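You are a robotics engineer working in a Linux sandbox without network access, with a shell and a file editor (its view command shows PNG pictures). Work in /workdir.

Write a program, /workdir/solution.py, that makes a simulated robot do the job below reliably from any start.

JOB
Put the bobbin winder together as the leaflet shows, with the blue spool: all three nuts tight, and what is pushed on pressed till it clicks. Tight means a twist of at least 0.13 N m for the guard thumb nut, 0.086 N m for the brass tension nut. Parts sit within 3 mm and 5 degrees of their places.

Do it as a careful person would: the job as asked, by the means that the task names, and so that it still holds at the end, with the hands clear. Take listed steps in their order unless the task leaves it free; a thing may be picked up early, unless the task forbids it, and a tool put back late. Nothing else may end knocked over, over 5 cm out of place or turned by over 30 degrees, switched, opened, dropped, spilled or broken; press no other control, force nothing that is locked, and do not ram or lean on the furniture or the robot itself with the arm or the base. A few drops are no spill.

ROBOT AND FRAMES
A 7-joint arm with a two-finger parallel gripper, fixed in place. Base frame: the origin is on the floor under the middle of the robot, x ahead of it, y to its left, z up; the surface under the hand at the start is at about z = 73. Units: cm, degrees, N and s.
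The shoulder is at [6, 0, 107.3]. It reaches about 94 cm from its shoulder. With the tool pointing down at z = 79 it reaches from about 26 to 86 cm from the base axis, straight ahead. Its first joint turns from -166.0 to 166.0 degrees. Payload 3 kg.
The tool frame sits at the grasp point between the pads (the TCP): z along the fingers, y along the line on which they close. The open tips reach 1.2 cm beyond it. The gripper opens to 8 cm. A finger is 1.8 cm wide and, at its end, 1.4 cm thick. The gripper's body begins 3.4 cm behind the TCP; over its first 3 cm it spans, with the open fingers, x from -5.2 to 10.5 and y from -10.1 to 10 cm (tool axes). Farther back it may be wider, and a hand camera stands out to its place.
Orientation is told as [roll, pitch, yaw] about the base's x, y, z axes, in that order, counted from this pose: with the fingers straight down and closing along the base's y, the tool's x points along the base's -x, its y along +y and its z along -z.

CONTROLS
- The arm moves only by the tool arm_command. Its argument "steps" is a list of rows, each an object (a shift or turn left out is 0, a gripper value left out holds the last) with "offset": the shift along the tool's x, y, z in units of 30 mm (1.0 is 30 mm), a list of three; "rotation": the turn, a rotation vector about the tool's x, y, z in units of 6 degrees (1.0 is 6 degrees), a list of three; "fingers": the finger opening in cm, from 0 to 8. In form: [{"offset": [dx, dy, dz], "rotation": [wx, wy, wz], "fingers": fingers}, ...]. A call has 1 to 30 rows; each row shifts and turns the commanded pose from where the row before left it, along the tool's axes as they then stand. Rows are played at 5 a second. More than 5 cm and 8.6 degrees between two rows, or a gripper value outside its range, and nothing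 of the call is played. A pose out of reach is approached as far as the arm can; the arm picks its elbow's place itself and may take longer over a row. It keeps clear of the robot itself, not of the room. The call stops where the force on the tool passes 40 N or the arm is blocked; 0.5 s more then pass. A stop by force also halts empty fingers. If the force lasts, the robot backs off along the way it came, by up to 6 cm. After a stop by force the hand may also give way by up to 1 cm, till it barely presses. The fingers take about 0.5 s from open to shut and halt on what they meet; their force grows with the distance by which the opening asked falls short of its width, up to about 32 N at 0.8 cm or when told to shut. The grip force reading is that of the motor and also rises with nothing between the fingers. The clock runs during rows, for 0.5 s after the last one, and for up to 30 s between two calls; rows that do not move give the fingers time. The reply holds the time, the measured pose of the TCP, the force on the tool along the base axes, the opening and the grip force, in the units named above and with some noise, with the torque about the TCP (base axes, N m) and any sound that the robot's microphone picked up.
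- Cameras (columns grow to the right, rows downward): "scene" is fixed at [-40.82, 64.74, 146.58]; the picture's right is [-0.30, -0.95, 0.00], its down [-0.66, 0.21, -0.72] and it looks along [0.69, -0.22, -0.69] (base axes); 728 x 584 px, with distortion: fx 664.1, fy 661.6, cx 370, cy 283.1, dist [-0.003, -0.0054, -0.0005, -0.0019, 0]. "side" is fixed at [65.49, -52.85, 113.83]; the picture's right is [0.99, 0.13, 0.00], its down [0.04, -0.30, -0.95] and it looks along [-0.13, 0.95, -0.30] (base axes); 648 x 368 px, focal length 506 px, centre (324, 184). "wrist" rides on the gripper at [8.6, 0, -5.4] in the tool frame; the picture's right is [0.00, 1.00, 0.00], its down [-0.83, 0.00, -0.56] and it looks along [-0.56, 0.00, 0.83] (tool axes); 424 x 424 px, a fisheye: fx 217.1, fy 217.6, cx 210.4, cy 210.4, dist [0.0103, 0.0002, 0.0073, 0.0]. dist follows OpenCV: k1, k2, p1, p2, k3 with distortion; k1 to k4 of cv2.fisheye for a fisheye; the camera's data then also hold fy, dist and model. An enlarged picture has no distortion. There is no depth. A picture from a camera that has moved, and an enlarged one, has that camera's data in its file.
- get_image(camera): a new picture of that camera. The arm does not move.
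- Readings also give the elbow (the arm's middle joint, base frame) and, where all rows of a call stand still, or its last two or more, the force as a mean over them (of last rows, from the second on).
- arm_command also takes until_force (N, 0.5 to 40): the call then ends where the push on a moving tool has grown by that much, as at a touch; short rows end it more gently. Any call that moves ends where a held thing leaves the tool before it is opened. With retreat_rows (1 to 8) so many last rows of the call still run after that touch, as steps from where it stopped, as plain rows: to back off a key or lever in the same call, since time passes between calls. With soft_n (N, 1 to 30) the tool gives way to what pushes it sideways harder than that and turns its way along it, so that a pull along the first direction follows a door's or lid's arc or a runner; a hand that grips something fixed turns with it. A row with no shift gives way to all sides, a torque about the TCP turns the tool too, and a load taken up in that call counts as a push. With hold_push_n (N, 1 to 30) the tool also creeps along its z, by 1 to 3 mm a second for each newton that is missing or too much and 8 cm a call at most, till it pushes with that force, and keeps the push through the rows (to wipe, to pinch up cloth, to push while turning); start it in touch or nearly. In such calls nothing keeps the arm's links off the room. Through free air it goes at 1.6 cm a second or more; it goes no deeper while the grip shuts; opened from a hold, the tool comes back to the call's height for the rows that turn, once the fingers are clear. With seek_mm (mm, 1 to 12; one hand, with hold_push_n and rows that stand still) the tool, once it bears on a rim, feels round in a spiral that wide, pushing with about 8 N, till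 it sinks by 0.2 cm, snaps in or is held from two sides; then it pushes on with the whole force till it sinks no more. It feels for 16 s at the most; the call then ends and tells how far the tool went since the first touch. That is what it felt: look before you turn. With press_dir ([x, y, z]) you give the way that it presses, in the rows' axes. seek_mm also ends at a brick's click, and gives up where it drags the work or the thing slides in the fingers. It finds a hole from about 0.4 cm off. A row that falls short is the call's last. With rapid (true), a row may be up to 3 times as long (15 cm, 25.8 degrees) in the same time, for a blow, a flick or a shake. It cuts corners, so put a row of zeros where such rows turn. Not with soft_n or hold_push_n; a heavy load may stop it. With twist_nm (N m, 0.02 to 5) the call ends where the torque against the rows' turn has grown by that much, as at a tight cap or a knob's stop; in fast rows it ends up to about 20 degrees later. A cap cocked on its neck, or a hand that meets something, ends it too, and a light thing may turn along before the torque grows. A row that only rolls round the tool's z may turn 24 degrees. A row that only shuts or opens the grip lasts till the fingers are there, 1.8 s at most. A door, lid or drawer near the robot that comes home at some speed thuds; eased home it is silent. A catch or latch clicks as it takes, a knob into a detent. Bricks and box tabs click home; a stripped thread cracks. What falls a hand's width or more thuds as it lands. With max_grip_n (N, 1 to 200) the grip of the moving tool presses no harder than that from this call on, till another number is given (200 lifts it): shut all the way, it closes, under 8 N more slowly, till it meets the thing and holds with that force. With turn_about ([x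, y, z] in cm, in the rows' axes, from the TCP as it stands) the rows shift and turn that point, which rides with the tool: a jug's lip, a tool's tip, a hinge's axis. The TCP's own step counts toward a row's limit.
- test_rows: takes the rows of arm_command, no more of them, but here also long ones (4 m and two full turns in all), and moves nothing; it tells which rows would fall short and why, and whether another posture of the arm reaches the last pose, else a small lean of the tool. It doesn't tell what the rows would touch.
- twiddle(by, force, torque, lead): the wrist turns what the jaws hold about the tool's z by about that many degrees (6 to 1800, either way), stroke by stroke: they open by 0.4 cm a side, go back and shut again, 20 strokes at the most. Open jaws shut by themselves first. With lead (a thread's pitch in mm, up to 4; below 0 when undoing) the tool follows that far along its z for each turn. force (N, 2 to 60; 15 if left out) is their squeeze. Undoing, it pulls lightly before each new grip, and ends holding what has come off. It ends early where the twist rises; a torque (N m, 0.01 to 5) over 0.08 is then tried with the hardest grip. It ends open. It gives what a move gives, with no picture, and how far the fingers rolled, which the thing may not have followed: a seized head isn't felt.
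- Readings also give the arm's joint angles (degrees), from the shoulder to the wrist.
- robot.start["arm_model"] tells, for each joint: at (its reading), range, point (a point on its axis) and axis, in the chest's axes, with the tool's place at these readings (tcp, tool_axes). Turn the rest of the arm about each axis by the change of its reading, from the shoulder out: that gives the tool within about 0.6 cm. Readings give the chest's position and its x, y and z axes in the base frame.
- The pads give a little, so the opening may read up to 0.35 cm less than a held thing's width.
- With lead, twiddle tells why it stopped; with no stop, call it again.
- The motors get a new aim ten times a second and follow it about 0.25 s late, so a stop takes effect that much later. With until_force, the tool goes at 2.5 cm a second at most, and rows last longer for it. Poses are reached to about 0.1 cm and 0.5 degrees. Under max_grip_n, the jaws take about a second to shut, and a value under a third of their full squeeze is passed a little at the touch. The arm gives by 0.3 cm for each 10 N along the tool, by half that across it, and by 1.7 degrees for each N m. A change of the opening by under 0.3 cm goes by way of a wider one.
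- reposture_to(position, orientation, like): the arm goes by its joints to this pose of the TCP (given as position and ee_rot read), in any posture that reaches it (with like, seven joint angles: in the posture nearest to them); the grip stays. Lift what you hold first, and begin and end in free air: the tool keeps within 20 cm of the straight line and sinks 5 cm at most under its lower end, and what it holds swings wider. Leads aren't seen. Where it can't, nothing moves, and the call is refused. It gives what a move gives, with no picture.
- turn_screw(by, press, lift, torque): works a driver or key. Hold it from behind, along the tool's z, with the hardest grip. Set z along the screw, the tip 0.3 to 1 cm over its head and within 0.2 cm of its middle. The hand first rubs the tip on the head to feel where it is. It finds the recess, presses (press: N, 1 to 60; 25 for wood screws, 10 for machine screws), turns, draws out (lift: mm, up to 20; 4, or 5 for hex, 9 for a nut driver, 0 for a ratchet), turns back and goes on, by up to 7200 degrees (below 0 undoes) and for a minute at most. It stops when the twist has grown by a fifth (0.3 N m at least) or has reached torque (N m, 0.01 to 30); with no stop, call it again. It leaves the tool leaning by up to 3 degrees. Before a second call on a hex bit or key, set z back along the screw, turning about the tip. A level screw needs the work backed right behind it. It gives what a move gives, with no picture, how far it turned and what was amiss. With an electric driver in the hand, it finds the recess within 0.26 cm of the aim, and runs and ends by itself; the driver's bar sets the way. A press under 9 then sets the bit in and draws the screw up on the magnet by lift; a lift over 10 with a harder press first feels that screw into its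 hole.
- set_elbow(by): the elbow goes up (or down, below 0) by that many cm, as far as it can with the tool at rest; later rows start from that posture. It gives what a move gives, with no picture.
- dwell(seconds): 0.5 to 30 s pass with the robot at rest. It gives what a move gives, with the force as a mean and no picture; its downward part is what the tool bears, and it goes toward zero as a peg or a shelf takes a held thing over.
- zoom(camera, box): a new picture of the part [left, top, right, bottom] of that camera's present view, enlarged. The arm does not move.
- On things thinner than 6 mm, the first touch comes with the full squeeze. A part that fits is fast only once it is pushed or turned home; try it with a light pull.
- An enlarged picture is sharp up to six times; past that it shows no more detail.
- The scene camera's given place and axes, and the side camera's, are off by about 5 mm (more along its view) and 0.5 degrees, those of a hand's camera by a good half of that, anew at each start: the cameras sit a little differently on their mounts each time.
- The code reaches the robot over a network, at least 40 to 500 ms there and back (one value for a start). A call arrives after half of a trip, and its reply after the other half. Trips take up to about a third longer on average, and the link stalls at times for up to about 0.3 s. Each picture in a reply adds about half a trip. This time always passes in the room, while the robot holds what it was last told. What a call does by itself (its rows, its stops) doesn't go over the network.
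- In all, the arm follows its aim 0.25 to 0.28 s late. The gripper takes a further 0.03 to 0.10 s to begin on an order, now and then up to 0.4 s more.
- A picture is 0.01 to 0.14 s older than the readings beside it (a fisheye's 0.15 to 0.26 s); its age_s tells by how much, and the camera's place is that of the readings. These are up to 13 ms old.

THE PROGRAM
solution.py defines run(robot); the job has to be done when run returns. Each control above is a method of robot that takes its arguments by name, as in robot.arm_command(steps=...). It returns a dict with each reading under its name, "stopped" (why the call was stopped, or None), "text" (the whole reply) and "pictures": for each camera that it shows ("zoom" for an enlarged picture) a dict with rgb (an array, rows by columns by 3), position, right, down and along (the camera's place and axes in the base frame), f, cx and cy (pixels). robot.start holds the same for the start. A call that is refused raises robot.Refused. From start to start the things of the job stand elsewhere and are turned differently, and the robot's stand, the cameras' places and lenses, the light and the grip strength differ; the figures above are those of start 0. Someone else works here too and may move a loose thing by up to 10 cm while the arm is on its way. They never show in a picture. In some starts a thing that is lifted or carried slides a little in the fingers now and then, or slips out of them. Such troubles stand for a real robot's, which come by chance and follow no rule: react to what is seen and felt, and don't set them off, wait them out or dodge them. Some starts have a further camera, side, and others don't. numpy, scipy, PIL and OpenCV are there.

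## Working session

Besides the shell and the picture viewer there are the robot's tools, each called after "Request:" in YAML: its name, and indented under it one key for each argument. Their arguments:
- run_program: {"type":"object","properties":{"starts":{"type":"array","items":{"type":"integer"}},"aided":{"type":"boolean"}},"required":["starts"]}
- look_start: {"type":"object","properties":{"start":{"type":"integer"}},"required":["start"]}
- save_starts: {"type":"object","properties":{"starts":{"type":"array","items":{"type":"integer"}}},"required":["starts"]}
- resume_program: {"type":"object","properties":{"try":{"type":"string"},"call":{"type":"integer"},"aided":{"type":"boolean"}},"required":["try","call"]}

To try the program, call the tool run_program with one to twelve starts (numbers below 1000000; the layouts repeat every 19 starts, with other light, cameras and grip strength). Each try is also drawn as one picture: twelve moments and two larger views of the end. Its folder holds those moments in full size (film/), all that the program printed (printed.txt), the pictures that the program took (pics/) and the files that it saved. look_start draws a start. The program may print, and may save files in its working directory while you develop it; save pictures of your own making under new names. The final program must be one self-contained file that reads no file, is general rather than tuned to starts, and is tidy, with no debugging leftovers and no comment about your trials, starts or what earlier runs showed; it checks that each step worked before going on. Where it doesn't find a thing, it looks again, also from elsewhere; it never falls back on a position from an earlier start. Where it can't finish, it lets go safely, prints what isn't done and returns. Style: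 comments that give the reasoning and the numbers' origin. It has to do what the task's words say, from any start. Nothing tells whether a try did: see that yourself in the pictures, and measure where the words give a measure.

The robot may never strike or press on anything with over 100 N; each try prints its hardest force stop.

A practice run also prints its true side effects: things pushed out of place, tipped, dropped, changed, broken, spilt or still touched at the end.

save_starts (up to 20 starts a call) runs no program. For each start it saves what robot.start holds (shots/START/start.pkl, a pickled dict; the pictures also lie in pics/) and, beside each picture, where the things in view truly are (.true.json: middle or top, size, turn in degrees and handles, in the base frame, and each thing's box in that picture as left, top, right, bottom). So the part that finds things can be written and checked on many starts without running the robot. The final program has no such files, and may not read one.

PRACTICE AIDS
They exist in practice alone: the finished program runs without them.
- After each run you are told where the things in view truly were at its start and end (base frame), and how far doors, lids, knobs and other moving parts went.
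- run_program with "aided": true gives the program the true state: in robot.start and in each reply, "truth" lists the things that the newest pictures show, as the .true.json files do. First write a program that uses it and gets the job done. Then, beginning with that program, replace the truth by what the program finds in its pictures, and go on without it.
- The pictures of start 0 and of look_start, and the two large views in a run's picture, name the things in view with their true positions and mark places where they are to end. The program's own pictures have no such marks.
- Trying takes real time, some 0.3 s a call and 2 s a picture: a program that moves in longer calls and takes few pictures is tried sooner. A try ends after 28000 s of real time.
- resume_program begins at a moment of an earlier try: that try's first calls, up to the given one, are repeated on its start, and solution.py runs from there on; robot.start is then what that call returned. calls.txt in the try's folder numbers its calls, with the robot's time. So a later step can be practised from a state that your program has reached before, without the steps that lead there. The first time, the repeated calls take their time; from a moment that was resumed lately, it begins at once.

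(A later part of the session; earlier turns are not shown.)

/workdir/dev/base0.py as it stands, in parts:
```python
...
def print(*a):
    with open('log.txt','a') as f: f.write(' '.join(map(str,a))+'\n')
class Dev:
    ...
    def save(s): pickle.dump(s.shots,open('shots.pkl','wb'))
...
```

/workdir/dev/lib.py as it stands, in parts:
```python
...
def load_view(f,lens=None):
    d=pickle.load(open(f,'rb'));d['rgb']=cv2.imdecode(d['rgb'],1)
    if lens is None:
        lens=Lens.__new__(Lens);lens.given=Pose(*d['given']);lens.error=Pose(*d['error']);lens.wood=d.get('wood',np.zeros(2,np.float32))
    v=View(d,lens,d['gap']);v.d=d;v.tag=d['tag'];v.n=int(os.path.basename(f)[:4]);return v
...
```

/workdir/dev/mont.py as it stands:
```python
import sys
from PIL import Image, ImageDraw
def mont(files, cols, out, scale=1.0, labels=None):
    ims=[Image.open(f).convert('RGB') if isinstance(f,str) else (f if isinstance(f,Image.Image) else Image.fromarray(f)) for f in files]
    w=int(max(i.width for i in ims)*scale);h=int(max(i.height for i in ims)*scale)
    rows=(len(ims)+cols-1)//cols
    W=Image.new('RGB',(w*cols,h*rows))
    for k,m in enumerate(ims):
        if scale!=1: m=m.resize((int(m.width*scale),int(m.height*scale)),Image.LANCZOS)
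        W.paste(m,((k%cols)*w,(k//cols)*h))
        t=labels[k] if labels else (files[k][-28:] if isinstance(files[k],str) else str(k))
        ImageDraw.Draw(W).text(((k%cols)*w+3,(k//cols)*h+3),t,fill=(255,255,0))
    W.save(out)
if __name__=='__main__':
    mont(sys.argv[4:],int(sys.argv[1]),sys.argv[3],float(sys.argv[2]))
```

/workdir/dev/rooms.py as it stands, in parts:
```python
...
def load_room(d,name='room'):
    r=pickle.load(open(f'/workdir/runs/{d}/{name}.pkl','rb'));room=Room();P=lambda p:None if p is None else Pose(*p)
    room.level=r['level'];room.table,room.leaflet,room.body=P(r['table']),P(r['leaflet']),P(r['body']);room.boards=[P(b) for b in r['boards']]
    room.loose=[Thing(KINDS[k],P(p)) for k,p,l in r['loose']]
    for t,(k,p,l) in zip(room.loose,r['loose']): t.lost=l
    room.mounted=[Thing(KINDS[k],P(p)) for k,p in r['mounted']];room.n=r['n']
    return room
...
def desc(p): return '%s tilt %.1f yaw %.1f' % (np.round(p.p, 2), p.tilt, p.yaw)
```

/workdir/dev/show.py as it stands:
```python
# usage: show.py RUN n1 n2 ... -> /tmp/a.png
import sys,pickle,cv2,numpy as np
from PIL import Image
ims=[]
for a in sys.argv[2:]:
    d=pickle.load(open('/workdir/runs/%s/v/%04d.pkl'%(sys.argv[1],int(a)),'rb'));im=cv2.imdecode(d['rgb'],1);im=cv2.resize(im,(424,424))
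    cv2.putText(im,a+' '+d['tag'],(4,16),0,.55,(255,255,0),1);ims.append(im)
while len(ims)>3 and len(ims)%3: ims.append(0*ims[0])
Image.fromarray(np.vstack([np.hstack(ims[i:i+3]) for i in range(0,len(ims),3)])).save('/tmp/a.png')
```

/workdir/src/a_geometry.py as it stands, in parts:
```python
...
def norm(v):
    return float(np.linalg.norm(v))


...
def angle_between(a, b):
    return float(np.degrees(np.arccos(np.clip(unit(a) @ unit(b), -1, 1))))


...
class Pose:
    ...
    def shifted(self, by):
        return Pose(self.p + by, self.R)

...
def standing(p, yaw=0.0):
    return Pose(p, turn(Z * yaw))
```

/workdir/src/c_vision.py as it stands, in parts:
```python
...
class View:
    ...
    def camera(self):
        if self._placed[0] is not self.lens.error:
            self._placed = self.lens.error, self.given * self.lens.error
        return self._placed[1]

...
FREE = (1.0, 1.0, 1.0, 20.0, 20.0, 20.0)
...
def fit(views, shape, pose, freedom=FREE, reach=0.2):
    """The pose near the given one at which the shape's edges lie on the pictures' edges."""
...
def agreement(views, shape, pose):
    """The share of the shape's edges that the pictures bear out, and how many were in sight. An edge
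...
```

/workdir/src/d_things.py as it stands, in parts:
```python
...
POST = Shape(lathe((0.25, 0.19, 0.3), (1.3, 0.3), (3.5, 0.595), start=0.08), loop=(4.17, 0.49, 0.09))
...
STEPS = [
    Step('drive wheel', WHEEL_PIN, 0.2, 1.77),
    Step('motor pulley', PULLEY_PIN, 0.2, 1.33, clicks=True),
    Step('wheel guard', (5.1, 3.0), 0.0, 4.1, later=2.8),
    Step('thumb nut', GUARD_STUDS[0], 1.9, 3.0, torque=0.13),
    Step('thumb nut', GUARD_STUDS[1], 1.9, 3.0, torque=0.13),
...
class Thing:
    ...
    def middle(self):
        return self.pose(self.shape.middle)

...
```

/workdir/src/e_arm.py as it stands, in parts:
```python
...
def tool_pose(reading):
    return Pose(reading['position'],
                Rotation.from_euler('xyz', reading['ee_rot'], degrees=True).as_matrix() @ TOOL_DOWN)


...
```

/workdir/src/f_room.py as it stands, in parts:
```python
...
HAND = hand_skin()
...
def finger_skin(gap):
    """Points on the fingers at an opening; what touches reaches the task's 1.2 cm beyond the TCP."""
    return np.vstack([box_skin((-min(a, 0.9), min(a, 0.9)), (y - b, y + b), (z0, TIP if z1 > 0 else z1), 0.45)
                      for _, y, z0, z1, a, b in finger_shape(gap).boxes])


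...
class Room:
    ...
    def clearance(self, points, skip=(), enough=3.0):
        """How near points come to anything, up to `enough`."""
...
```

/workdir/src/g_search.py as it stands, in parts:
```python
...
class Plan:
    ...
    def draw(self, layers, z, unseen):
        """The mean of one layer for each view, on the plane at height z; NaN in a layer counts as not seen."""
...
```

Request:
run_program:
  starts: [201]

```text
start 201: the program ran to its end; ended at 4308 s after 1371 calls; force stops 0; side effects: none; picture: runs/036_start201/film.png
truly, at the start (base frame, cm): bobbin winder body middle [60.1, 44.0, 77.1], turned 121.0 degrees; drive wheel middle [59.7, 18.1, 74.9], turned 13.0 degrees; wheel guard middle [89.2, 26.0, 74.7], turned 81.0 degrees; tension disc middle [35.6, 46.2, 74.8], turned -45.0 degrees; tension disc middle [31.3, 50.4, 74.8], turned -45.0 degrees; tension spring middle [24.5, 48.9, 73.7], turned -46.0 degrees; felt pad middle [35.2, 60.0, 74.8], turned -45.0 degrees; tall blue spool middle [41.0, 36.0, 75.6], turned 23.0 degrees; motor pulley middle [44.7, 31.7, 73.6], turned 93.0 degrees; guard thumb nut middle [74.7, 34.6, 73.6], turned 108.0 degrees; guard thumb nut middle [53.0, 24.8, 73.6], turned 53.0 degrees; empty bobbin middle [93.8, -0.6, 73.5], turned 91.0 degrees; speed knob middle [74.2, 15.4, 74.7], turned 103.0 degrees; thread guide post middle [90.5, 13.2, 74.4], turned 30.0 degrees; brass tension nut middle [23.0, 63.9, 74.4], turned 120.0 degrees; spool pin middle [41.6, 53.6, 78.6], turned -45.0 degrees
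truly, at the end (base frame, cm): bobbin winder body middle [60.0, 43.9, 77.1], turned 121.0 degrees; drive wheel middle [54.3, 47.5, 79.3], turned 44.0 degrees; wheel guard middle [54.8, 46.8, 78.2], turned 121.0 degrees; tension disc middle [35.6, 46.2, 74.8], turned -45.0 degrees; tension disc middle [31.3, 50.4, 74.8], turned -45.0 degrees; tension spring middle [24.5, 48.9, 73.7], turned -46.0 degrees; felt pad middle [35.2, 60.0, 74.8], turned -45.0 degrees; tall blue spool middle [41.0, 36.0, 75.6], turned 23.0 degrees; motor pulley middle [56.1, 44.5, 78.0], turned -126.0 degrees; guard thumb nut middle [57.4, 42.3, 79.8], turned 33.0 degrees; guard thumb nut middle [52.1, 51.1, 79.8], turned 103.0 degrees; empty bobbin middle [93.8, -0.6, 73.5], turned 91.0 degrees; speed knob middle [74.2, 15.4, 74.7], turned 104.0 degrees; thread guide post middle [64.5, 43.4, 77.8], turned 61.0 degrees; brass tension nut middle [23.0, 63.9, 74.4], turned 120.0 degrees; spool pin middle [41.6, 53.6, 78.6], turned -45.0 degrees
An attempt at the guide post failed: the guide post lies otherwise than it seemed to.
An attempt at the guide post failed: the guide post lies otherwise than it seemed to.
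An attempt at the guide post failed: there is no way to take the guide post as it lies.
An attempt at the guide post failed: there is no way to take the guide post as it lies.
An attempt at the guide post failed: there is no way to take the guide post as it lies.
An attempt at the guide post failed: there is no way to take the guide post as it lies.
An attempt at the guide post failed: there is no way to take the guide post as it lies.
An attempt at the guide post failed: there is no way to take the guide post as it lies.
An attempt at the guide post failed: there is no way to take the guide post as it lies.
An attempt at the guide post failed: there is no way to take the guide post as it lies.
An attempt at the guide post failed: there is no way to take the guide post as it lies.
An attempt at the guide post failed: there is no way to take the guide post as it lies.
An attempt at the guide post failed: there is no way to take the guide post as it lies.
An attempt at the guide post failed: there is no way to take the guide post as it lies.
An attempt at the guide post failed: there is no way to take the guide post as it lies.
An attempt at the guide post failed: there is no way to take the guide post as it lies.
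An attempt at the guide post failed: there is no way to take the guide post as it lies.
An attempt at the guide post failed: there is no way to take the guide post as it lies.
Stopped because there is no way to take the guide post as it lies. Not fitted: guide post, speed knob, bobbin, tension disc, tension disc, spring, brass nut, spool pin, felt pad, blue spool, spool cap.
```

```bash
cd /workdir; awk '/^STEP 5 /{s=1} /^STEP 6 /{s=0} s' runs/036_start201/log.txt | cut -c1-200 | sed "s/\['mean force[^]]*\]'\]//" | grep "^STEP\|^MOVE\|^STUCK\|^HOLD\|THREAD\|^GRIP\|NOTE\|^SEAT\|^MEAS\|^SLIDE\|^PUSH\|^MISS\|^GUIDE\|^BODY" | head -70; tail -3 runs/036_start201/log.txt | cut -c1-200; grep -c "test " runs/036_start201/log.txt; grep -c "test False" runs/036_start201/log.txt; grep -c " look " runs/036_start201/log.txt; ls -la --time-style=full-iso runs/036_start201/v | awk '{print $7,$9}' | awk 'NR%12==0'
```

```text
STEP 5 guide post call 398 t 788.5 cpu 104.15
MOVE guide post [89.27 15.22 74.45] tilt 90.2 yaw 30.4 r 84.65 (1.25, 3.5) (True, np.float64(30.35725655553734), 25, 0, 0, 90) [78.73  8.74 74.46] tilt 90.2 yaw -68.6
MEASURE guide post [89.43 15.39 74.47] tilt 90.9 yaw 29.0 moved [0.16 0.16 0.02] 0.59
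MEASURE guide post [89.42 15.4  74.44] tilt 90.2 yaw 29.8 moved [-0.01  0.01 -0.03] 0.6
GRIP guide post 4.59 4.58 33.0 miss [-0.04  0.    0.03] [0.   0.   0.01]
BODY [ 0.04 -0.01 -0.  ] 0.21 0.75 634
MOVE guide post [78.79  8.71 74.38] tilt 89.2 yaw -68.3 r 73.31 (1.25, 3.5) (False, np.float64(-248.3289640810508), -53, 0, 0, 0) [63.56 46.6  77.3 ] tilt 0.0 yaw 120.7
MEASURE guide post [78.78  8.78 74.43] tilt 90.1 yaw -68.3 moved [-0.01  0.06  0.05] 0.7
MEASURE guide post [78.8   8.78 74.4 ] tilt 89.9 yaw -68.7 moved [ 0.02  0.   -0.02] 0.61
GRIP guide post 1.06 1.2 36.5 miss [-0.01  0.07  0.05] [ 0.11 -0.03  0.01]
BODY [ 0.02 -0.04 -0.  ] 0.25 0.7 471
GUIDE [-0.04 -0.   -0.  ] 0.75 19
HOLD guide post [-1.06 -0.07  0.88] [4.45 2.46 5.9 ] 0.66
MISS [ 0.03 -0.03  0.19]
SLIDE 0.84
MOVE guide post [63.57 46.57 77.4 ] tilt 0.0 yaw 31.2 r 74.05 (1.25, 3.5) (False, np.int64(180), 0, 0, 0, 0) None
MEASURE guide post [63.69 46.58 77.25] tilt 0.0 yaw 38.4 moved [ 0.13  0.01 -0.15] 0.14
STUCK the guide post lies otherwise than it seemed to
MOVE guide post [67.07 46.12 77.85] tilt 90.0 yaw -101.5 r 76.53 (1.25, 3.5) (True, np.float64(78.51294757916622), 0, 0, 0, 20) [51.57 39.26 73.64] tilt 90.0 yaw -49.3
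MEASURE guide post [67.09 46.06 77.89] tilt 90.7 yaw 76.5 moved [ 0.03 -0.07  0.04] 0.38
STUCK the guide post lies otherwise than it seemed to
STUCK there is no way to take the guide post as it lies
BODY [-0.01  0.03 -0.  ] -0.22 0.75 638
NOTE close guide post [63.76 46.38 78.64] tilt 19.5 yaw 117.6 [0.41, 0.11]
NOTE climbed [63.86 46.33 78.81] tilt 21.4 yaw 115.9 0.29
STUCK there is no way to take the guide post as it lies
BODY [ 0.02  0.02 -0.  ] -0.02 0.75 639
STUCK there is no way to take the guide post as it lies
BODY [ 0.01 -0.02 -0.  ] 0.02 0.76 636
STUCK there is no way to take the guide post as it lies
BODY [-0.01  0.01 -0.  ] 0.01 0.74 634
STUCK there is no way to take the guide post as it lies
BODY [-0.01 -0.   -0.  ] -0.04 0.75 637
STUCK there is no way to take the guide post as it lies
BODY [ 0.02 -0.01 -0.  ] 0.03 0.76 634
STUCK there is no way to take the guide post as it lies
BODY [-0.04  0.01 -0.  ] -0.02 0.75 635
STUCK there is no way to take the guide post as it lies
BODY [-0.01 -0.   -0.  ] -0.04 0.75 637
STUCK there is no way to take the guide post as it lies
BODY [ 0.04 -0.   -0.  ] 0.01 0.75 638
STUCK there is no way to take the guide post as it lies
BODY [-0.03 -0.01 -0.  ] -0.0 0.75 634
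STUCK there is no way to take the guide post as it lies
BODY [ 0.    0.02 -0.  ] 0.04 0.75 635
STUCK there is no way to take the guide post as it lies
BODY [-0. -0. -0.] -0.01 0.76 636
STUCK there is no way to take the guide post as it lies
BODY [-0.01  0.   -0.  ] -0.03 0.76 639
STUCK there is no way to take the guide post as it lies
BODY [ 0.02  0.01 -0.  ] 0.02 0.75 637
STUCK there is no way to take the guide post as it lies
BODY [ 0.01 -0.02 -0.  ] 0.05 0.76 639
NOTE nudge guide post [63.55 46.71 79.28] tilt 114.6 yaw -95.8 from [67.36 47.93 78.63] tilt 180.0 yaw -119.3 by [-1.96 -3.49  0.  ]
STUCK there is no way to take the guide post as it lies
   #1367 t=4302 mv {'steps': 3}  [65.59, 44.68, 83.55] [-0.3, 0.0, 60.7] F [1.3, -0.1, -0.2] gap 0.0 28.2 ['mean force: [-0.08, 0.07, -0.13]']
   #1368 t=4304 mv {'steps': 2} f=1.00 [65.59, 44.68, 83.55] [-0.3, 0.0, 60.7] F [0.0, 0.4, -1.1] gap 1.0 0.0 ['mean force: [0.25, 0.27, -0.01]']
   #1369 t=4308 mv {'steps': 18} f=8.00 [46.09, 29.98, 105.19] [0.3, -0.1, 37.0] F [0.1, -0.5, 0.4] gap 7.99 0.0 ['mean force: [-0.38, -0.17, 0.25]']
33
0
512
15:23:30.690792923 0014.pkl
15:23:56.521143728 0033.pkl
15:24:38.082250485 0055.pkl
15:26:17.138300145 0081.pkl
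15:27:58.711982696 0107.pkl
15:29:59.646806306 0149.pkl
15:32:09.352847629 0207.pkl
15:33:45.931615885 0252.pkl
15:38:30.982228131 0425.pkl
15:40:20.920777175 0474.pkl
15:41:45.435950845 0498.pkl
15:43:09.644760096 0529.pkl
15:45:17.832242243 0560.pkl
15:46:17.105355678 0582.pkl
15:47:22.970824309 0602.pkl
15:49:35.314411298 0633.pkl
15:51:39.824411404 0663.pkl
15:53:27.615217102 0689.pkl
15:55:27.449852165 0719.pkl
15:57:27.403390682 0745.pkl
15:59:18.375680521 0773.pkl
16:01:04.960547741 0798.pkl
16:03:19.927167057 0826.pkl
16:04:42.042185680 0853.pkl
16:05:09.375357770 0871.pkl
16:07:09.147963918 0896.pkl
16:09:20.698678860 0926.pkl
16:11:05.727486473 0950.pkl
16:12:20.366108798 0975.pkl
16:14:52.874489111 1002.pkl
16:17:12.126287471 1032.pkl
16:19:16.013833193 1061.pkl
16:20:57.531491614 1087.pkl
16:23:13.582127645 1113.pkl
16:25:45.463747462 1145.pkl
16:27:11.947433377 1172.pkl
16:29:48.428343290 1205.pkl
16:30:26.786633946 1224.pkl
16:31:53.739898270 1247.pkl
16:34:02.195259609 1277.pkl
16:35:34.857528546 1301.pkl
16:37:45.865800950 1327.pkl
```

```bash
cd /workdir; awk '/^STEP 5 /{s=1} /^STEP 6 /{s=0} s' runs/036_start201/log.txt | cut -c1-220 | sed "s/\['mean force[^]]*\]'\]//" | awk '/^GRIP guide post 1.06/{s=1} s{print; n++} n>62{exit}'; cat dev/rooms.py
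```

```text
GRIP guide post 1.06 1.2 36.5 miss [-0.01  0.07  0.05] [ 0.11 -0.03  0.01]
   #445 t=898 mv {'steps': 4, 'until_force': 15.0}  [76.34, 7.86, 78.56] [0.1, -36.9, 21.5] F [0.1, 0.7, 0.0] gap 1.06 36.1 
   #446 test True [62.74 47.39 79.95]
   #447 test True [62.74 47.39 85.42]
   #448 t=905 mv {'steps': 30}  [61.55, 46.39, 85.27] [-0.1, 37.9, 135.5] F [-0.7, -0.3, -1.4] gap 1.06 36.1 
   #449 t=908 mv {'steps': 9}  [62.72, 47.35, 85.2] [-0.2, 53.0, 135.8] F [0.2, -0.6, -0.4] gap 1.06 35.7 
   #450 look body [63.56 46.6  77.3 ] 9.0
BODY [ 0.02 -0.04 -0.  ] 0.25 0.7 471
   #451 t=910 mv {'steps': 6, 'until_force': 6.0}  [62.77, 47.44, 82.62] [-0.2, 53.0, 135.8] F [0.2, -0.1, -0.1] gap 1.06 36.0 
   #452 look guide [63.57 46.57 78.05] 2.5
GUIDE [-0.04 -0.   -0.  ] 0.75 19
   #453 look hold [63.59 46.65 82.39] 3.01
HOLD guide post [-1.06 -0.07  0.88] [4.45 2.46 5.9 ] 0.66
   #454 t=912 mv {'steps': 2}  [62.89, 47.64, 82.87] [11.8, 49.9, 135.7] F [0.3, 0.4, -0.2] gap 1.06 35.7 
   #455 t=913 mv {'steps': 3, 'until_force': 6.0}  [62.89, 47.52, 82.47] [11.7, 50.0, 135.7] F [0.2, -0.4, -0.5] gap 1.06 36.6 
   #456 t=914 mv {'steps': 3, 'until_force': 6.0}  [62.91, 47.53, 81.94] [11.7, 50.0, 135.8] F [0.0, -0.1, -0.4] gap 1.06 36.1 
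MISS [ 0.03 -0.03  0.19]
   #457 t=917 mv {'steps': 13, 'until_force': 3.0, 'soft_n': 2.0}  [62.82, 47.57, 81.04] [11.7, 50.0, 135.8] F [-0.1, -0.2, 0.2] gap 1.06 35.8 ["stopped in row 12: the force on the tool changed by as much as was asked; t
SLIDE 0.84
   #458 t=918 mv {'steps': 2} f=2.06 [62.82, 47.56, 81.04] [11.7, 50.0, 135.8] F [-0.4, 0.4, 0.5] gap 2.06 0.0 
   #459 t=920 mv {'steps': 3, 'until_force': 6.0}  [62.92, 47.59, 84.88] [11.7, 50.0, 135.8] F [-1.1, -0.3, 0.4] gap 2.06 0.0 
   #460 test True [63.57 46.57 80.15]
   #461 test True [63.57 46.57 80.05]
MOVE guide post [63.57 46.57 77.4 ] tilt 0.0 yaw 31.2 r 74.05 (1.25, 3.5) (False, np.int64(180), 0, 0, 0, 0) None
   #462 t=925 mv {'steps': 20} f=2.80 [63.52, 46.55, 90.24] [0.2, 0.3, 90.0] F [0.1, -0.7, 0.2] gap 2.81 0.0 
   #463 look pick [63.57 46.57 79.82] 3.41
MEASURE guide post [63.69 46.58 77.25] tilt 0.0 yaw 38.4 moved [ 0.13  0.01 -0.15] 0.14
RECOGNISE 0.36 [67.07 46.12 77.85] tilt 90.0 yaw -101.5
STUCK the guide post lies otherwise than it seemed to
   #464 t=928 mv {'steps': 3}  [63.52, 46.55, 90.24] [0.2, 0.3, 90.0] F [0.2, 0.6, -0.1] gap 2.81 0.0 
   #465 test True [64.6 46.6 78.6]
   #466 test True [49.69 37.59 74.4 ]
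MOVE guide post [67.07 46.12 77.85] tilt 90.0 yaw -101.5 r 76.53 (1.25, 3.5) (True, np.float64(78.51294757916622), 0, 0, 0, 20) [51.57 39.26 73.64] tilt 90.0 yaw -49.3
   #467 t=935 mv {'steps': 22} f=3.65 [64.61, 46.57, 88.57] [0.4, -0.2, 8.6] F [-0.3, 0.1, 0.5] gap 3.68 0.1 
   #468 look pick [64.7  46.6  77.85] 3.41
MEASURE guide post [67.09 46.06 77.89] tilt 90.7 yaw 76.5 moved [ 0.03 -0.07  0.04] 0.38
RECOGNISE 0.51 [63.92 46.35 79.98] tilt 128.8 yaw -15.4
STUCK the guide post lies otherwise than it seemed to
   #469 t=938 mv {'steps': 3}  [64.62, 46.57, 88.58] [0.4, -0.2, 8.6] F [-0.4, 0.5, 0.1] gap 3.68 0.0 
STUCK there is no way to take the guide post as it lies
   #470 t=962 mv {'steps': 3}  [64.62, 46.57, 88.58] [0.4, -0.2, 8.6] F [-0.2, -0.8, -0.3] gap 3.68 0.1 
   #471 t=966 mv {'steps': 15} f=8.00 [56.24, 40.46, 92.62] [-0.2, 0.1, 38.9] F [-0.7, 0.1, 0.5] gap 8.0 0.2 
   #472 look body [59.96 43.83 77.25] 9.0
BODY [-0.01  0.03 -0.  ] -0.22 0.75 638
   #473 t=970 mv {'steps': 13} f=8.00 [62.6, 45.18, 90.64] [-0.2, 0.1, 38.9] F [-0.5, 0.5, 0.4] gap 8.0 0.1 
   #474 look close [63.56 46.59 80.34] 3.53
   #475 t=975 mv {'steps': 23} f=8.00 [64.89, 45.46, 90.52] [0.0, 0.1, 128.9] F [-0.2, -0.2, 0.5] gap 8.0 0.1 
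   #476 look close [63.56 46.59 80.34] 3.53
NOTE close guide post [63.76 46.38 78.64] tilt 19.5 yaw 117.6 [0.41, 0.11]
NOTE climbed [63.86 46.33 78.81] tilt 21.4 yaw 115.9 0.29
   #477 t=982 mv {'steps': 23} f=8.00 [57.41, 39.28, 96.54] [0.1, -0.2, 37.6] F [-0.1, -0.3, 0.3] gap 8.0 0.0 
   #478 look find [65.78 46.05 73.05] 15.0
   #479 t=987 mv {'steps': 24} f=8.00 [67.53, 45.03, 98.76] [-0.1, 20.0, 137.5] F [-1.3, -0.7, 0.2] gap 8.0 0.1 
   #480 look find [65.78 46.05 73.05] 15.0
   #481 t=993 mv {'steps': 23} f=8.00 [51.84, 47.86, 93.34] [-0.2, 0.1, 46.6] F [-0.3, -0.4, 0.0] gap 8.0 0.0 
   #482 look seed [54.37 51.12 79.65] 3.5
SEED [54.37 51.12 79.65] 1.3 []
   #483 t=999 mv {'steps': 14} f=8.00 [51.88, 55.57, 87.63] [0.3, 0.0, 50.9] F [0.2, -1.1, 0.8] gap 8.0 0.1 
   #484 look seed [54.08 58.95 74.05] 4.12
SEED [54.08 58.95 74.05] 2.1 [('guide post', 0.2, 90)]
   #485 t=1006 mv {'steps': 14} f=8.00 [64.07, 59.02, 86.2] [-0.2, -11.8, 45.8] F [-0.1, -0.4, -0.5] gap 8.0 0.0 
   #486 look seed [68.48 64.05 74.05] 9.0
SEED [68.48 64.05 74.05] 29.5 [('guide post', 0.47, 90)]
exec(open('/workdir/dev/data.py').read())
def load_room(d,name='room'):
    r=pickle.load(open(f'/workdir/runs/{d}/{name}.pkl','rb'));room=Room();P=lambda p:None if p is None else Pose(*p)
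    room.level=r['level'];room.table,room.leaflet,room.body=P(r['table']),P(r['leaflet']),P(r['body']);room.boards=[P(b) for b in r['boards']]
    room.loose=[Thing(KINDS[k],P(p)) for k,p,l in r['loose']]
    for t,(k,p,l) in zip(room.loose,r['loose']): t.lost=l
    room.mounted=[Thing(KINDS[k],P(p)) for k,p in r['mounted']];room.n=r['n']
    return room
def check_room(room,s):
    T=truth(s);out=[]
    for th in room.loose:
        if th.lost: out.append('LOST '+th.kind.name);continue
        c=[t for t in T if t['kind']==th.kind.name]
        if c:
            t=min(c,key=lambda t:norm(t['centre']-th.middle));e=norm(flat(t['centre']-th.middle));dz=th.middle[2]-room.level+73-t['centre'][2]
            dt=min(abs(th.pose.tilt-t['tilt']),abs(180-th.pose.tilt-t['tilt']) if th.kind.reversible else 999)
            if e>(.4 if t['tilt']<60 or th.kind.reversible else .8) or abs(dz)>.25 or dt>6: out.append('%s ERR %.1f dz %.1f tilt %d/%d'%(th.kind.name,e,dz,th.pose.tilt,t['tilt']))
    return '; '.join(out)
def desc(p): return '%s tilt %.1f yaw %.1f' % (np.round(p.p, 2), p.tilt, p.yaw)
```

```bash
cd /workdir; python3 dev/show.py 036_start201 452 453 463 468 474 476; grep -n "def load_view" -A14 dev/data.py; grep -n "^POST" -B3 -A8 src/d_things.py; grep -n "def draw\|def overlay" dev/*.py
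```

```text
35-GUARD = Shape(boxes=[(0, 0, 0, 1.9, 6.3, 2.9)],
36-              holes=[(-5.1, 0, 1.9, 0.365, 1), (5.1, 0, 1.9, 0.365, 1), (0.97, 0, 1.9, 0.83, 1)])
37-THUMB_NUT = Shape(lathe((0.3, 0.7), (1.3, 1.1)), holes=bore(0.335, 0, 1.3))
38:POST = Shape(lathe((0.25, 0.19, 0.3), (1.3, 0.3), (3.5, 0.595), start=0.08), loop=(4.17, 0.49, 0.09))
39-KNOB = Shape(lathe((1.75, 1.38, 1.3)), holes=[(0, 0, 0, 0.4, -1)])
40-BOBBIN = Shape(lathe((0.1, 1.25), (1.0, 0.46), (1.1, 1.25)), holes=bore(0.32, 0, 1.1))
41-DISC = Shape(lathe((0.28, 1.3), start=0.12), holes=bore(0.36, 0, 0.4))
42-SPRING = Shape(lathe((1.4, 0.74), start=0.08), holes=bore(0.35, 0, 1.4))
43-BRASS_NUT = Shape(lathe((0.3, 0.8), (1.3, 1.3)), holes=bore(0.335, 0, 1.3))
44-SPOOL_PIN = Shape(lathe((0.17, 0.17, 0.27), (1.2, 0.27), (2.06, 0.89), *pin(9.19)))
45-FELT = Shape(lathe((0.4, 2.0)), holes=bore(0.38, 0, 0.4))
46-SPOOL = Shape(lathe((0.17, 1.7), (5.03, 1.62), (5.2, 1.7)), holes=bore(0.36, 0, 5.2))
dev/lib.py:11:def draw(view,items,k=2,crop=None):
```

View /tmp/a.png

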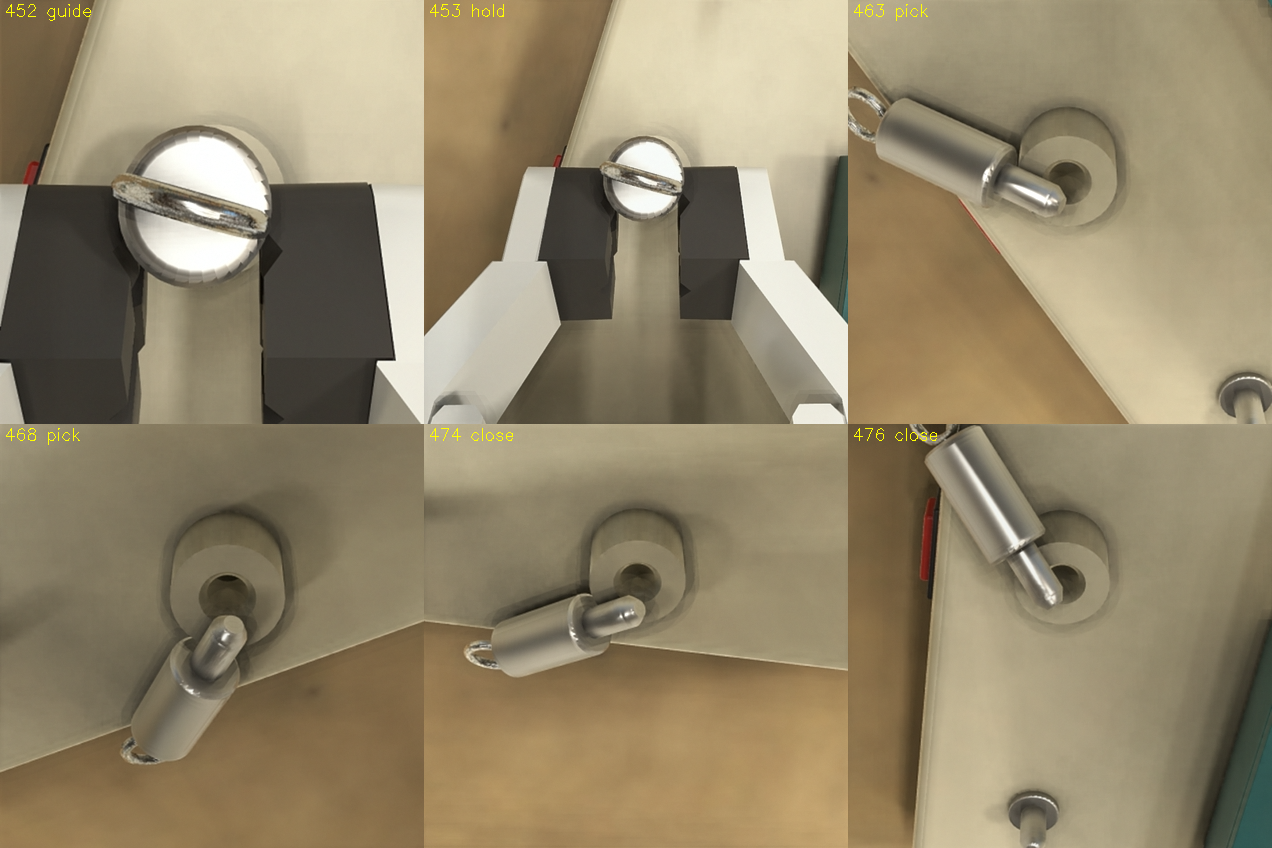

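```bash
cd /workdir; cat dev/lib.py | head -40; grep -n "load_view" -A12 dev/*.py | grep -A12 "def load_view" | head -30
```

```text
import glob,pickle,sys,os
for _f in sorted(glob.glob('/workdir/src/*.py')): exec(compile(open(_f).read(),_f,'exec'))
sys.path.insert(0,'/workdir/dev')
from mont import mont
def tool_of(r): return Pose(r['position'],Rotation.from_euler('xyz',r['ee_rot'],degrees=True).as_matrix()@TOOL_DOWN)
def old_views(run,start):
    st=pickle.load(open(f'/workdir/shots/{start}/start.pkl','rb'))
    lens=Lens(st['pictures']['wrist'],tool_of(st))
    S=pickle.load(open(f'/workdir/runs/{run}/shots.pkl','rb'))
    return {s['name']:View(s,lens,8.0) for s in S if s['name']!='fish'},lens,S[0].get('truth')
def draw(view,items,k=2,crop=None):
    im=cv2.resize(view.rgb,None,fx=k,fy=k,interpolation=cv2.INTER_CUBIC)
    for shape,pose in items:
        _,uv,n=view.outline(shape,pose)
        for u in uv: cv2.circle(im,(int(round(((u[0]+.5)*k-.5)*4)),int(round(((u[1]+.5)*k-.5)*4))),3,(0,255,0),-1,cv2.LINE_AA,2)
    if crop is not None:
        c=(view.project(crop[0])*k).astype(int);h=int(crop[1]*view.scale(crop[0])*k)
        im=cv2.copyMakeBorder(im,h,h,h,h,cv2.BORDER_CONSTANT);c=np.clip(c,0,im.shape[0]-2*h-1)
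        im=cv2.resize(im[c[1]:c[1]+2*h,c[0]:c[0]+2*h],(crop[2],crop[2]),interpolation=cv2.INTER_AREA)
    return im
np.set_printoptions(precision=3,suppress=True,linewidth=160)
def load_view(f,lens=None):
    d=pickle.load(open(f,'rb'));d['rgb']=cv2.imdecode(d['rgb'],1)
    if lens is None:
        lens=Lens.__new__(Lens);lens.given=Pose(*d['given']);lens.error=Pose(*d['error']);lens.wood=d.get('wood',np.zeros(2,np.float32))
    v=View(d,lens,d['gap']);v.d=d;v.tag=d['tag'];v.n=int(os.path.basename(f)[:4]);return v
def load_run(run):
    fs=sorted(glob.glob(f'/workdir/runs/{run}/v/*.pkl'));lens=load_view(fs[-1]).lens
    return [load_view(f,lens) for f in fs],lens
dev/lib.py:22:def load_view(f,lens=None):
dev/lib.py-23-    d=pickle.load(open(f,'rb'));d['rgb']=cv2.imdecode(d['rgb'],1)
dev/lib.py-24-    if lens is None:
dev/lib.py-25-        lens=Lens.__new__(Lens);lens.given=Pose(*d['given']);lens.error=Pose(*d['error']);lens.wood=d.get('wood',np.zeros(2,np.float32))
dev/lib.py-26-    v=View(d,lens,d['gap']);v.d=d;v.tag=d['tag'];v.n=int(os.path.basename(f)[:4]);return v
dev/lib.py-27-def load_run(run):
dev/lib.py:28:    fs=sorted(glob.glob(f'/workdir/runs/{run}/v/*.pkl'));lens=load_view(fs[-1]).lens
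dev/lib.py:29:    return [load_view(f,lens) for f in fs],lens
--
dev/postfit.py:13:        try: v=load_view(f'/workdir/runs/{run}/v/{int(n[1]):04d}.pkl')
dev/postfit.py-14-        except FileNotFoundError: continue
dev/postfit.py-15-        if tilt<5: R=np.eye(3)
dev/postfit.py-16-        elif 85<tilt<95: d=v.d['point']-p;R=turn(Z*np.degrees(np.arctan2(d[1],d[0])))@turn(Y*90)
```

```bash
cd /workdir; cat > /tmp/t5.py <<'EOF'
exec(open('/workdir/dev/rooms.py').read())
from PIL import Image
room=load_room('036_start201','room5');step=STEPS[5]
th=next(t for t in room.loose if t.kind is step.kind)
v=load_view('/workdir/runs/036_start201/v/0453.pkl');v.blockers=[]
tool=tool_pose({'position':[62.77, 47.44, 82.62],'ee_rot':[-0.2, 53.0, 135.8]})
mid=np.array([63.59,46.65,82.39])
print(th.kind.pivot,th.kind.tips,POST.middle, angle_between(mid-v.camera.p,-Z),norm(mid-v.camera.p))
ims=[]
prior=standing(mid-Z*POST.middle[2],31.)
for dz in (0,0.5,0.9,1.4):
    st=prior.shifted(-Z*dz)
    p=fit([v],POST,st,(0.3,0.3,1e-3,1e-3,1e-3,30.),0.2)
    q=fit([v],POST,st,FREE,0.2)
    print(dz,desc(p),agreement([v],POST,p),'|',desc(q),agreement([v],POST,q))
    ims.append(draw(v,[(POST,p)],3,(mid+Z,1.3,400)))
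Image.fromarray(np.hstack(ims)).save('/tmp/a.png')
t2=tool_pose({'position':[62.82, 47.57, 81.04],'ee_rot':[11.7, 50.0, 135.8]})
print(room.clearance(t2(HAND),[th]),room.clearance(t2(finger_skin(1.1)),[th]))
EOF
python3 /tmp/t5.py; grep -h "^MOVE guide post\|^HOLD guide post" runs/03[0-5]_*/log.txt | awk '/^MOVE/{m=$0} /^HOLD/{split(m,a,"), "); print substr(a[2],1,4), $0}' | sort -n | awk '$1!="0,"' | cut -c1-100
```

```text
2.525 1.55 [0.    0.    2.415] 2.6759233925376145 9.677458280689457
0 [63.58 46.59 79.98] tilt 0.0 yaw 28.2 (0.698579720183503, 93) | [63.45 46.58 79.84] tilt 2.2 yaw 27.9 (0.7555232077932855, 98)
0.5 [63.61 46.65 79.47] tilt 0.0 yaw 29.4 (0.678307839237888, 93) | [63.36 46.64 79.66] tilt 3.0 yaw 29.3 (0.7097932025258473, 98)
0.9 [63.57 46.64 79.08] tilt 0.0 yaw 30.0 (0.6410248684905163, 89) | [63.37 46.65 79.62] tilt 3.0 yaw 29.2 (0.7306867459007806, 98)
1.4 [63.57 46.59 78.57] tilt 0.0 yaw 30.8 (0.8006905603918026, 90) | [63.66 46.51 78.62] tilt 2.2 yaw 28.1 (0.7321678581958546, 93)
1.4303903923326255 0.94989370554748
-62, HOLD guide post [-0.05  0.02  0.11] [ 0.22 -7.21  0.41] 0.63
-62, HOLD guide post [-0.17  0.    0.25] [-0.4  -0.5  -0.74] 0.56
-62, HOLD guide post [-0.22  0.03  0.31] [-0.27  0.21 -0.52] 0.61
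-62, HOLD guide post [-0.24  0.05  0.22] [ 0.36 -0.12  0.68] 0.6
-62, HOLD guide post [-0.25  0.02  0.26] [-0.16 -0.49 -0.29] 0.65
-62, HOLD guide post [-0.43 -0.    0.38] [ 0.27 -0.46  0.51] 0.63
-62, HOLD guide post [-0.45  0.09  0.4 ] [-0.97  0.16 -1.82] 0.63
-62, HOLD guide post [-0.51  0.02  0.43] [-0.45 -1.98 -0.86] 0.69
-62, HOLD guide post [-0.59 -0.    0.58] [-0.82 -0.69 -1.53] 0.65
-62, HOLD guide post [-0.71  0.02  0.45] [-0.6  -0.31 -1.13] 0.63
-62, HOLD guide post [-0.72  0.02  0.61] [-0.99 -2.37 -1.85] 0.57
-62, HOLD guide post [-0.73  0.01  0.58] [-0.38 -3.28 -0.73] 0.61
-62, HOLD guide post [-0.77  0.01  0.52] [ 0.4  -2.54  0.75] 0.68
-53, HOLD guide post [ 0.1  -0.07 -0.01] [2.05 2.12 2.73] 0.66
-53, HOLD guide post [-0.01 -0.09  0.04] [4.27 1.38 5.63] 0.78
-53, HOLD guide post [-0.45 -0.02  0.27] [ -0.03 -12.29  -0.04] 0.63
-53, HOLD guide post [-0.66  0.05  0.54] [-1.23 -0.34 -1.64] 0.6
-53, HOLD guide post [-1.04  0.06  0.84] [-0.31  1.41 -0.41] 0.73
-53, HOLD guide post [-1.31  0.02  1.02] [-4.49 -1.63 -5.97] 0.83
-7,  HOLD guide post [-0.01  0.03  0.01] [-0.1  -1.37 -0.01] 0.74
7, 0 HOLD guide post [-0.04  0.01  0.  ] [-0.11 -0.5   0.01] 0.7
62,  HOLD guide post [ 0.01  0.01 -0.01] [-0.12  1.68  0.22] 0.76
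62,  HOLD guide post [-0.04 -0.02 -0.04] [-0.05  0.71  0.09] 0.78
62,  HOLD guide post [-0.1  -0.01  0.13] [ 0.01  0.88 -0.03] 0.81
62,  HOLD guide post [-0.14  0.04  0.01] [-0.04 -0.03  0.08] 0.8
62,  HOLD guide post [-0.14 -0.    0.06] [ 0.05 -0.4  -0.09] 0.76
```

View /tmp/a.png

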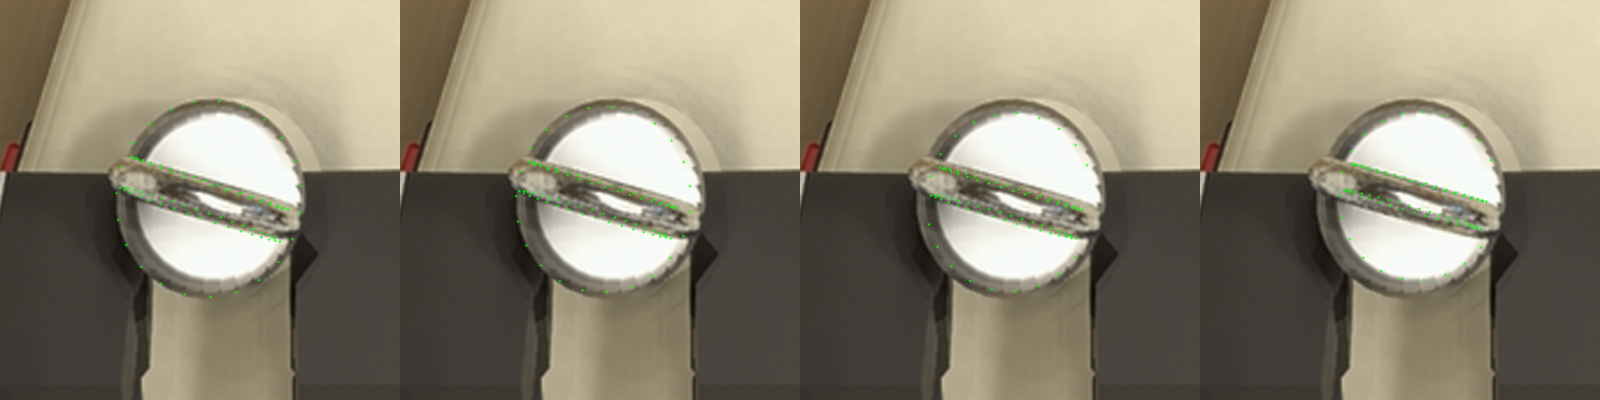

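```bash
cd /workdir; for f in runs/03[0-5]_*/log.txt; do awk -v f=$f '/^MOVE/{p=($0~/guide post/ && $0~/\), -?(53|62),/); if(p){split($0,a,"), "); printf "\n%s %s r%s: ", substr(f,6,12), substr(a[2],1,3), ""}} p&&/^(HOLD|SLIDE|PUSH|GUIDE|THREAD)/{gsub("guide post ",""); printf "%s | ", substr($0,1,52)}' $f; done | tr -s ' ' | cut -c1-330; grep -n "CHAMFER" src/*.py
```

```text
030_start5/l -62 r: GUIDE [-0.01 -0.01 -0. ] 0.76 47 | HOLD [-0.24 0.05 0.22] [ 0.36 -0.12 0.68] 0.6 | SLIDE 0.54 | 
030_start9/l -62 r: GUIDE [ 0.01 0.04 -0. ] 0.81 47 | HOLD [-0.25 0.02 0.26] [-0.16 -0.49 -0.29] 0.65 | SLIDE 0.48 | 
031_start138 -62 r: GUIDE [-0.02 -0.01 -0. ] 0.72 61 | HOLD [-0.59 -0. 0.58] [-0.82 -0.69 -1.53] 0.65 | SLIDE 0.5 | 
031_start139 62, r: GUIDE [-0.08 -0.21 0. ] 0.56 87 | HOLD [-0.14 -0. 0.06] [ 0.05 -0.4 -0.09] 0.76 | SLIDE 0.88 | 
031_start140 -62 r: THREAD the slipped out | 
031_start140 -62 r: GUIDE [ 0.04 0.01 -0. ] 0.82 50 | HOLD [-0.73 0.01 0.58] [-0.38 -3.28 -0.73] 0.61 | SLIDE 0.54 | 
031_start140 -62 r: GUIDE [ 0.03 0. -0. ] 0.68 47 | HOLD [-0.17 0. 0.25] [-0.4 -0.5 -0.74] 0.56 | SLIDE 1.03 | PUSH 4.0 0.39 | 
031_start141 -62 r: GUIDE [-0.02 -0.04 -0. ] 0.73 40 | HOLD [-0.45 0.09 0.4 ] [-0.97 0.16 -1.82] 0.63 | SLIDE 0.89 | 
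031_start142 -62 r: GUIDE [0.01 0.04 0. ] 0.76 46 | HOLD [-0.71 0.02 0.45] [-0.6 -0.31 -1.13] 0.63 | SLIDE 0.4 | 
031_start143 -62 r: GUIDE [-0.02 0.01 -0. ] 0.79 49 | HOLD [-0.43 -0. 0.38] [ 0.27 -0.46 0.51] 0.63 | SLIDE 0.46 | 
031_start145 62, r: 
031_start145 -62 r: 
031_start145 62, r: GUIDE [ 0. 0.04 -0. ] 0.44 64 | HOLD [-0.14 0.04 0.01] [-0.04 -0.03 0.08] 0.8 | SLIDE 0.35 | 
031_start146 62, r: GUIDE [-0.07 -0.01 -0. ] 0.82 89 | HOLD [ 0.01 0.01 -0.01] [-0.12 1.68 0.22] 0.76 | SLIDE 0.85 | 
033_start149 -62 r: GUIDE [-0.04 -0.05 -0. ] 0.8 49 | HOLD [-0.05 0.02 0.11] [ 0.22 -7.21 0.41] 0.63 | SLIDE 1.16 | PUSH 4.0 1.14 | PUSH 4.0 0.08 | 
033_start150 -62 r: GUIDE [-0.02 -0.02 -0. ] 0.75 47 | HOLD [-0.51 0.02 0.43] [-0.45 -1.98 -0.86] 0.69 | SLIDE 0.76 | 
033_start151 62, r: 
033_start151 -62 r: 
033_start151 62, r: GUIDE [-0.05 0.1 -0. ] 0.67 89 | HOLD [-0.1 -0.01 0.13] [ 0.01 0.88 -0.03] 0.81 | SLIDE 0.93 | 
033_start154 -62 r: GUIDE [-0.04 -0.03 -0. ] 0.79 50 | HOLD [-0.77 0.01 0.52] [ 0.4 -2.54 0.75] 0.68 | SLIDE 0.59 | 
033_start156 -62 r: GUIDE [ 0.04 0. -0. ] 0.79 45 | HOLD [-0.72 0.02 0.61] [-0.99 -2.37 -1.85] 0.57 | SLIDE 0.56 | 
033_start157 -62 r: GUIDE [-0.01 0.06 -0. ] 0.77 53 | HOLD [-0.22 0.03 0.31] [-0.27 0.21 -0.52] 0.61 | SLIDE 0.98 | PUSH 4.0 0.28 | 
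033_start158 62, r: GUIDE [0.02 0. 0. ] 0.8 88 | HOLD [-0.04 -0.02 -0.04] [-0.05 0.71 0.09] 0.78 | SLIDE 0.82 | 
034_start144 -53 r: THREAD the arm could not go on (row 1 steps farther | THREAD the cannot be brought to its place as it is h | THREAD the cannot be brought to its place as it is h | 
034_start163 -53 r: GUIDE [-0.04 -0.01 -0. ] 0.96 15 | HOLD [ 0.1 -0.07 -0.01] [2.05 2.12 2.73] 0.66 | SLIDE 1.3 | PUSH 4.0 1.29 | PUSH 4.0 0.13 | 
034_start182 -53 r: GUIDE [-0.03 -0. 0. ] 0.83 22 | HOLD [-0.01 -0.09 0.04] [4.27 1.38 5.63] 0.78 | SLIDE 1.11 | PUSH 4.0 1.1 | PUSH 4.0 -0.0 | 
035_start144 -53 r: THREAD the cannot be brought to its place as it is h | THREAD the cannot be brought to its place as it is h | THREAD the cannot be brought to its place as it is h | 
035_start144 -53 r: GUIDE [-0.04 0.01 -0. ] 0.88 15 | HOLD [-0.45 -0.02 0.27] [ -0.03 -12.29 -0.04] 0.63 | THREAD the sits otherwise in the fingers than it sho | THREAD the cannot be brought to its place as it is h | THREAD the cannot be brought to its place as it is h | 
035_start201 -53 r: GUIDE [0.11 0.07 0. ] 0.79 21 | HOLD [-1.04 0.06 0.84] [-0.31 1.41 -0.41] 0.73 | THREAD the sits otherwise in the fingers than it sho | THREAD the cannot be brought to its place as it is h | THREAD the cannot be brought to its place as it is h | 
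035_start220 -53 r: GUIDE [-0.05 -0.01 -0. ] 0.85 18 | HOLD [-0.66 0.05 0.54] [-1.23 -0.34 -1.64] 0.6 | THREAD the sits otherwise in the fingers than it sho | GUIDE [-0.02 -0.03 0. ] 0.78 18 | HOLD [-1.31 0.02 1.02] [-4.49 -1.63 -5.97] 0.83 | SLIDE 0.44 | 
src/d_things.py:104:CHAMFER = 0.3       # a part that is this far past the tip of its pin can no longer miss it
src/d_things.py:114:        self.caught = self.depth - later - CHAMFER
src/k_hands.py:261:            home = self.thread(place, place.depth - CHAMFER, 0.45)
```

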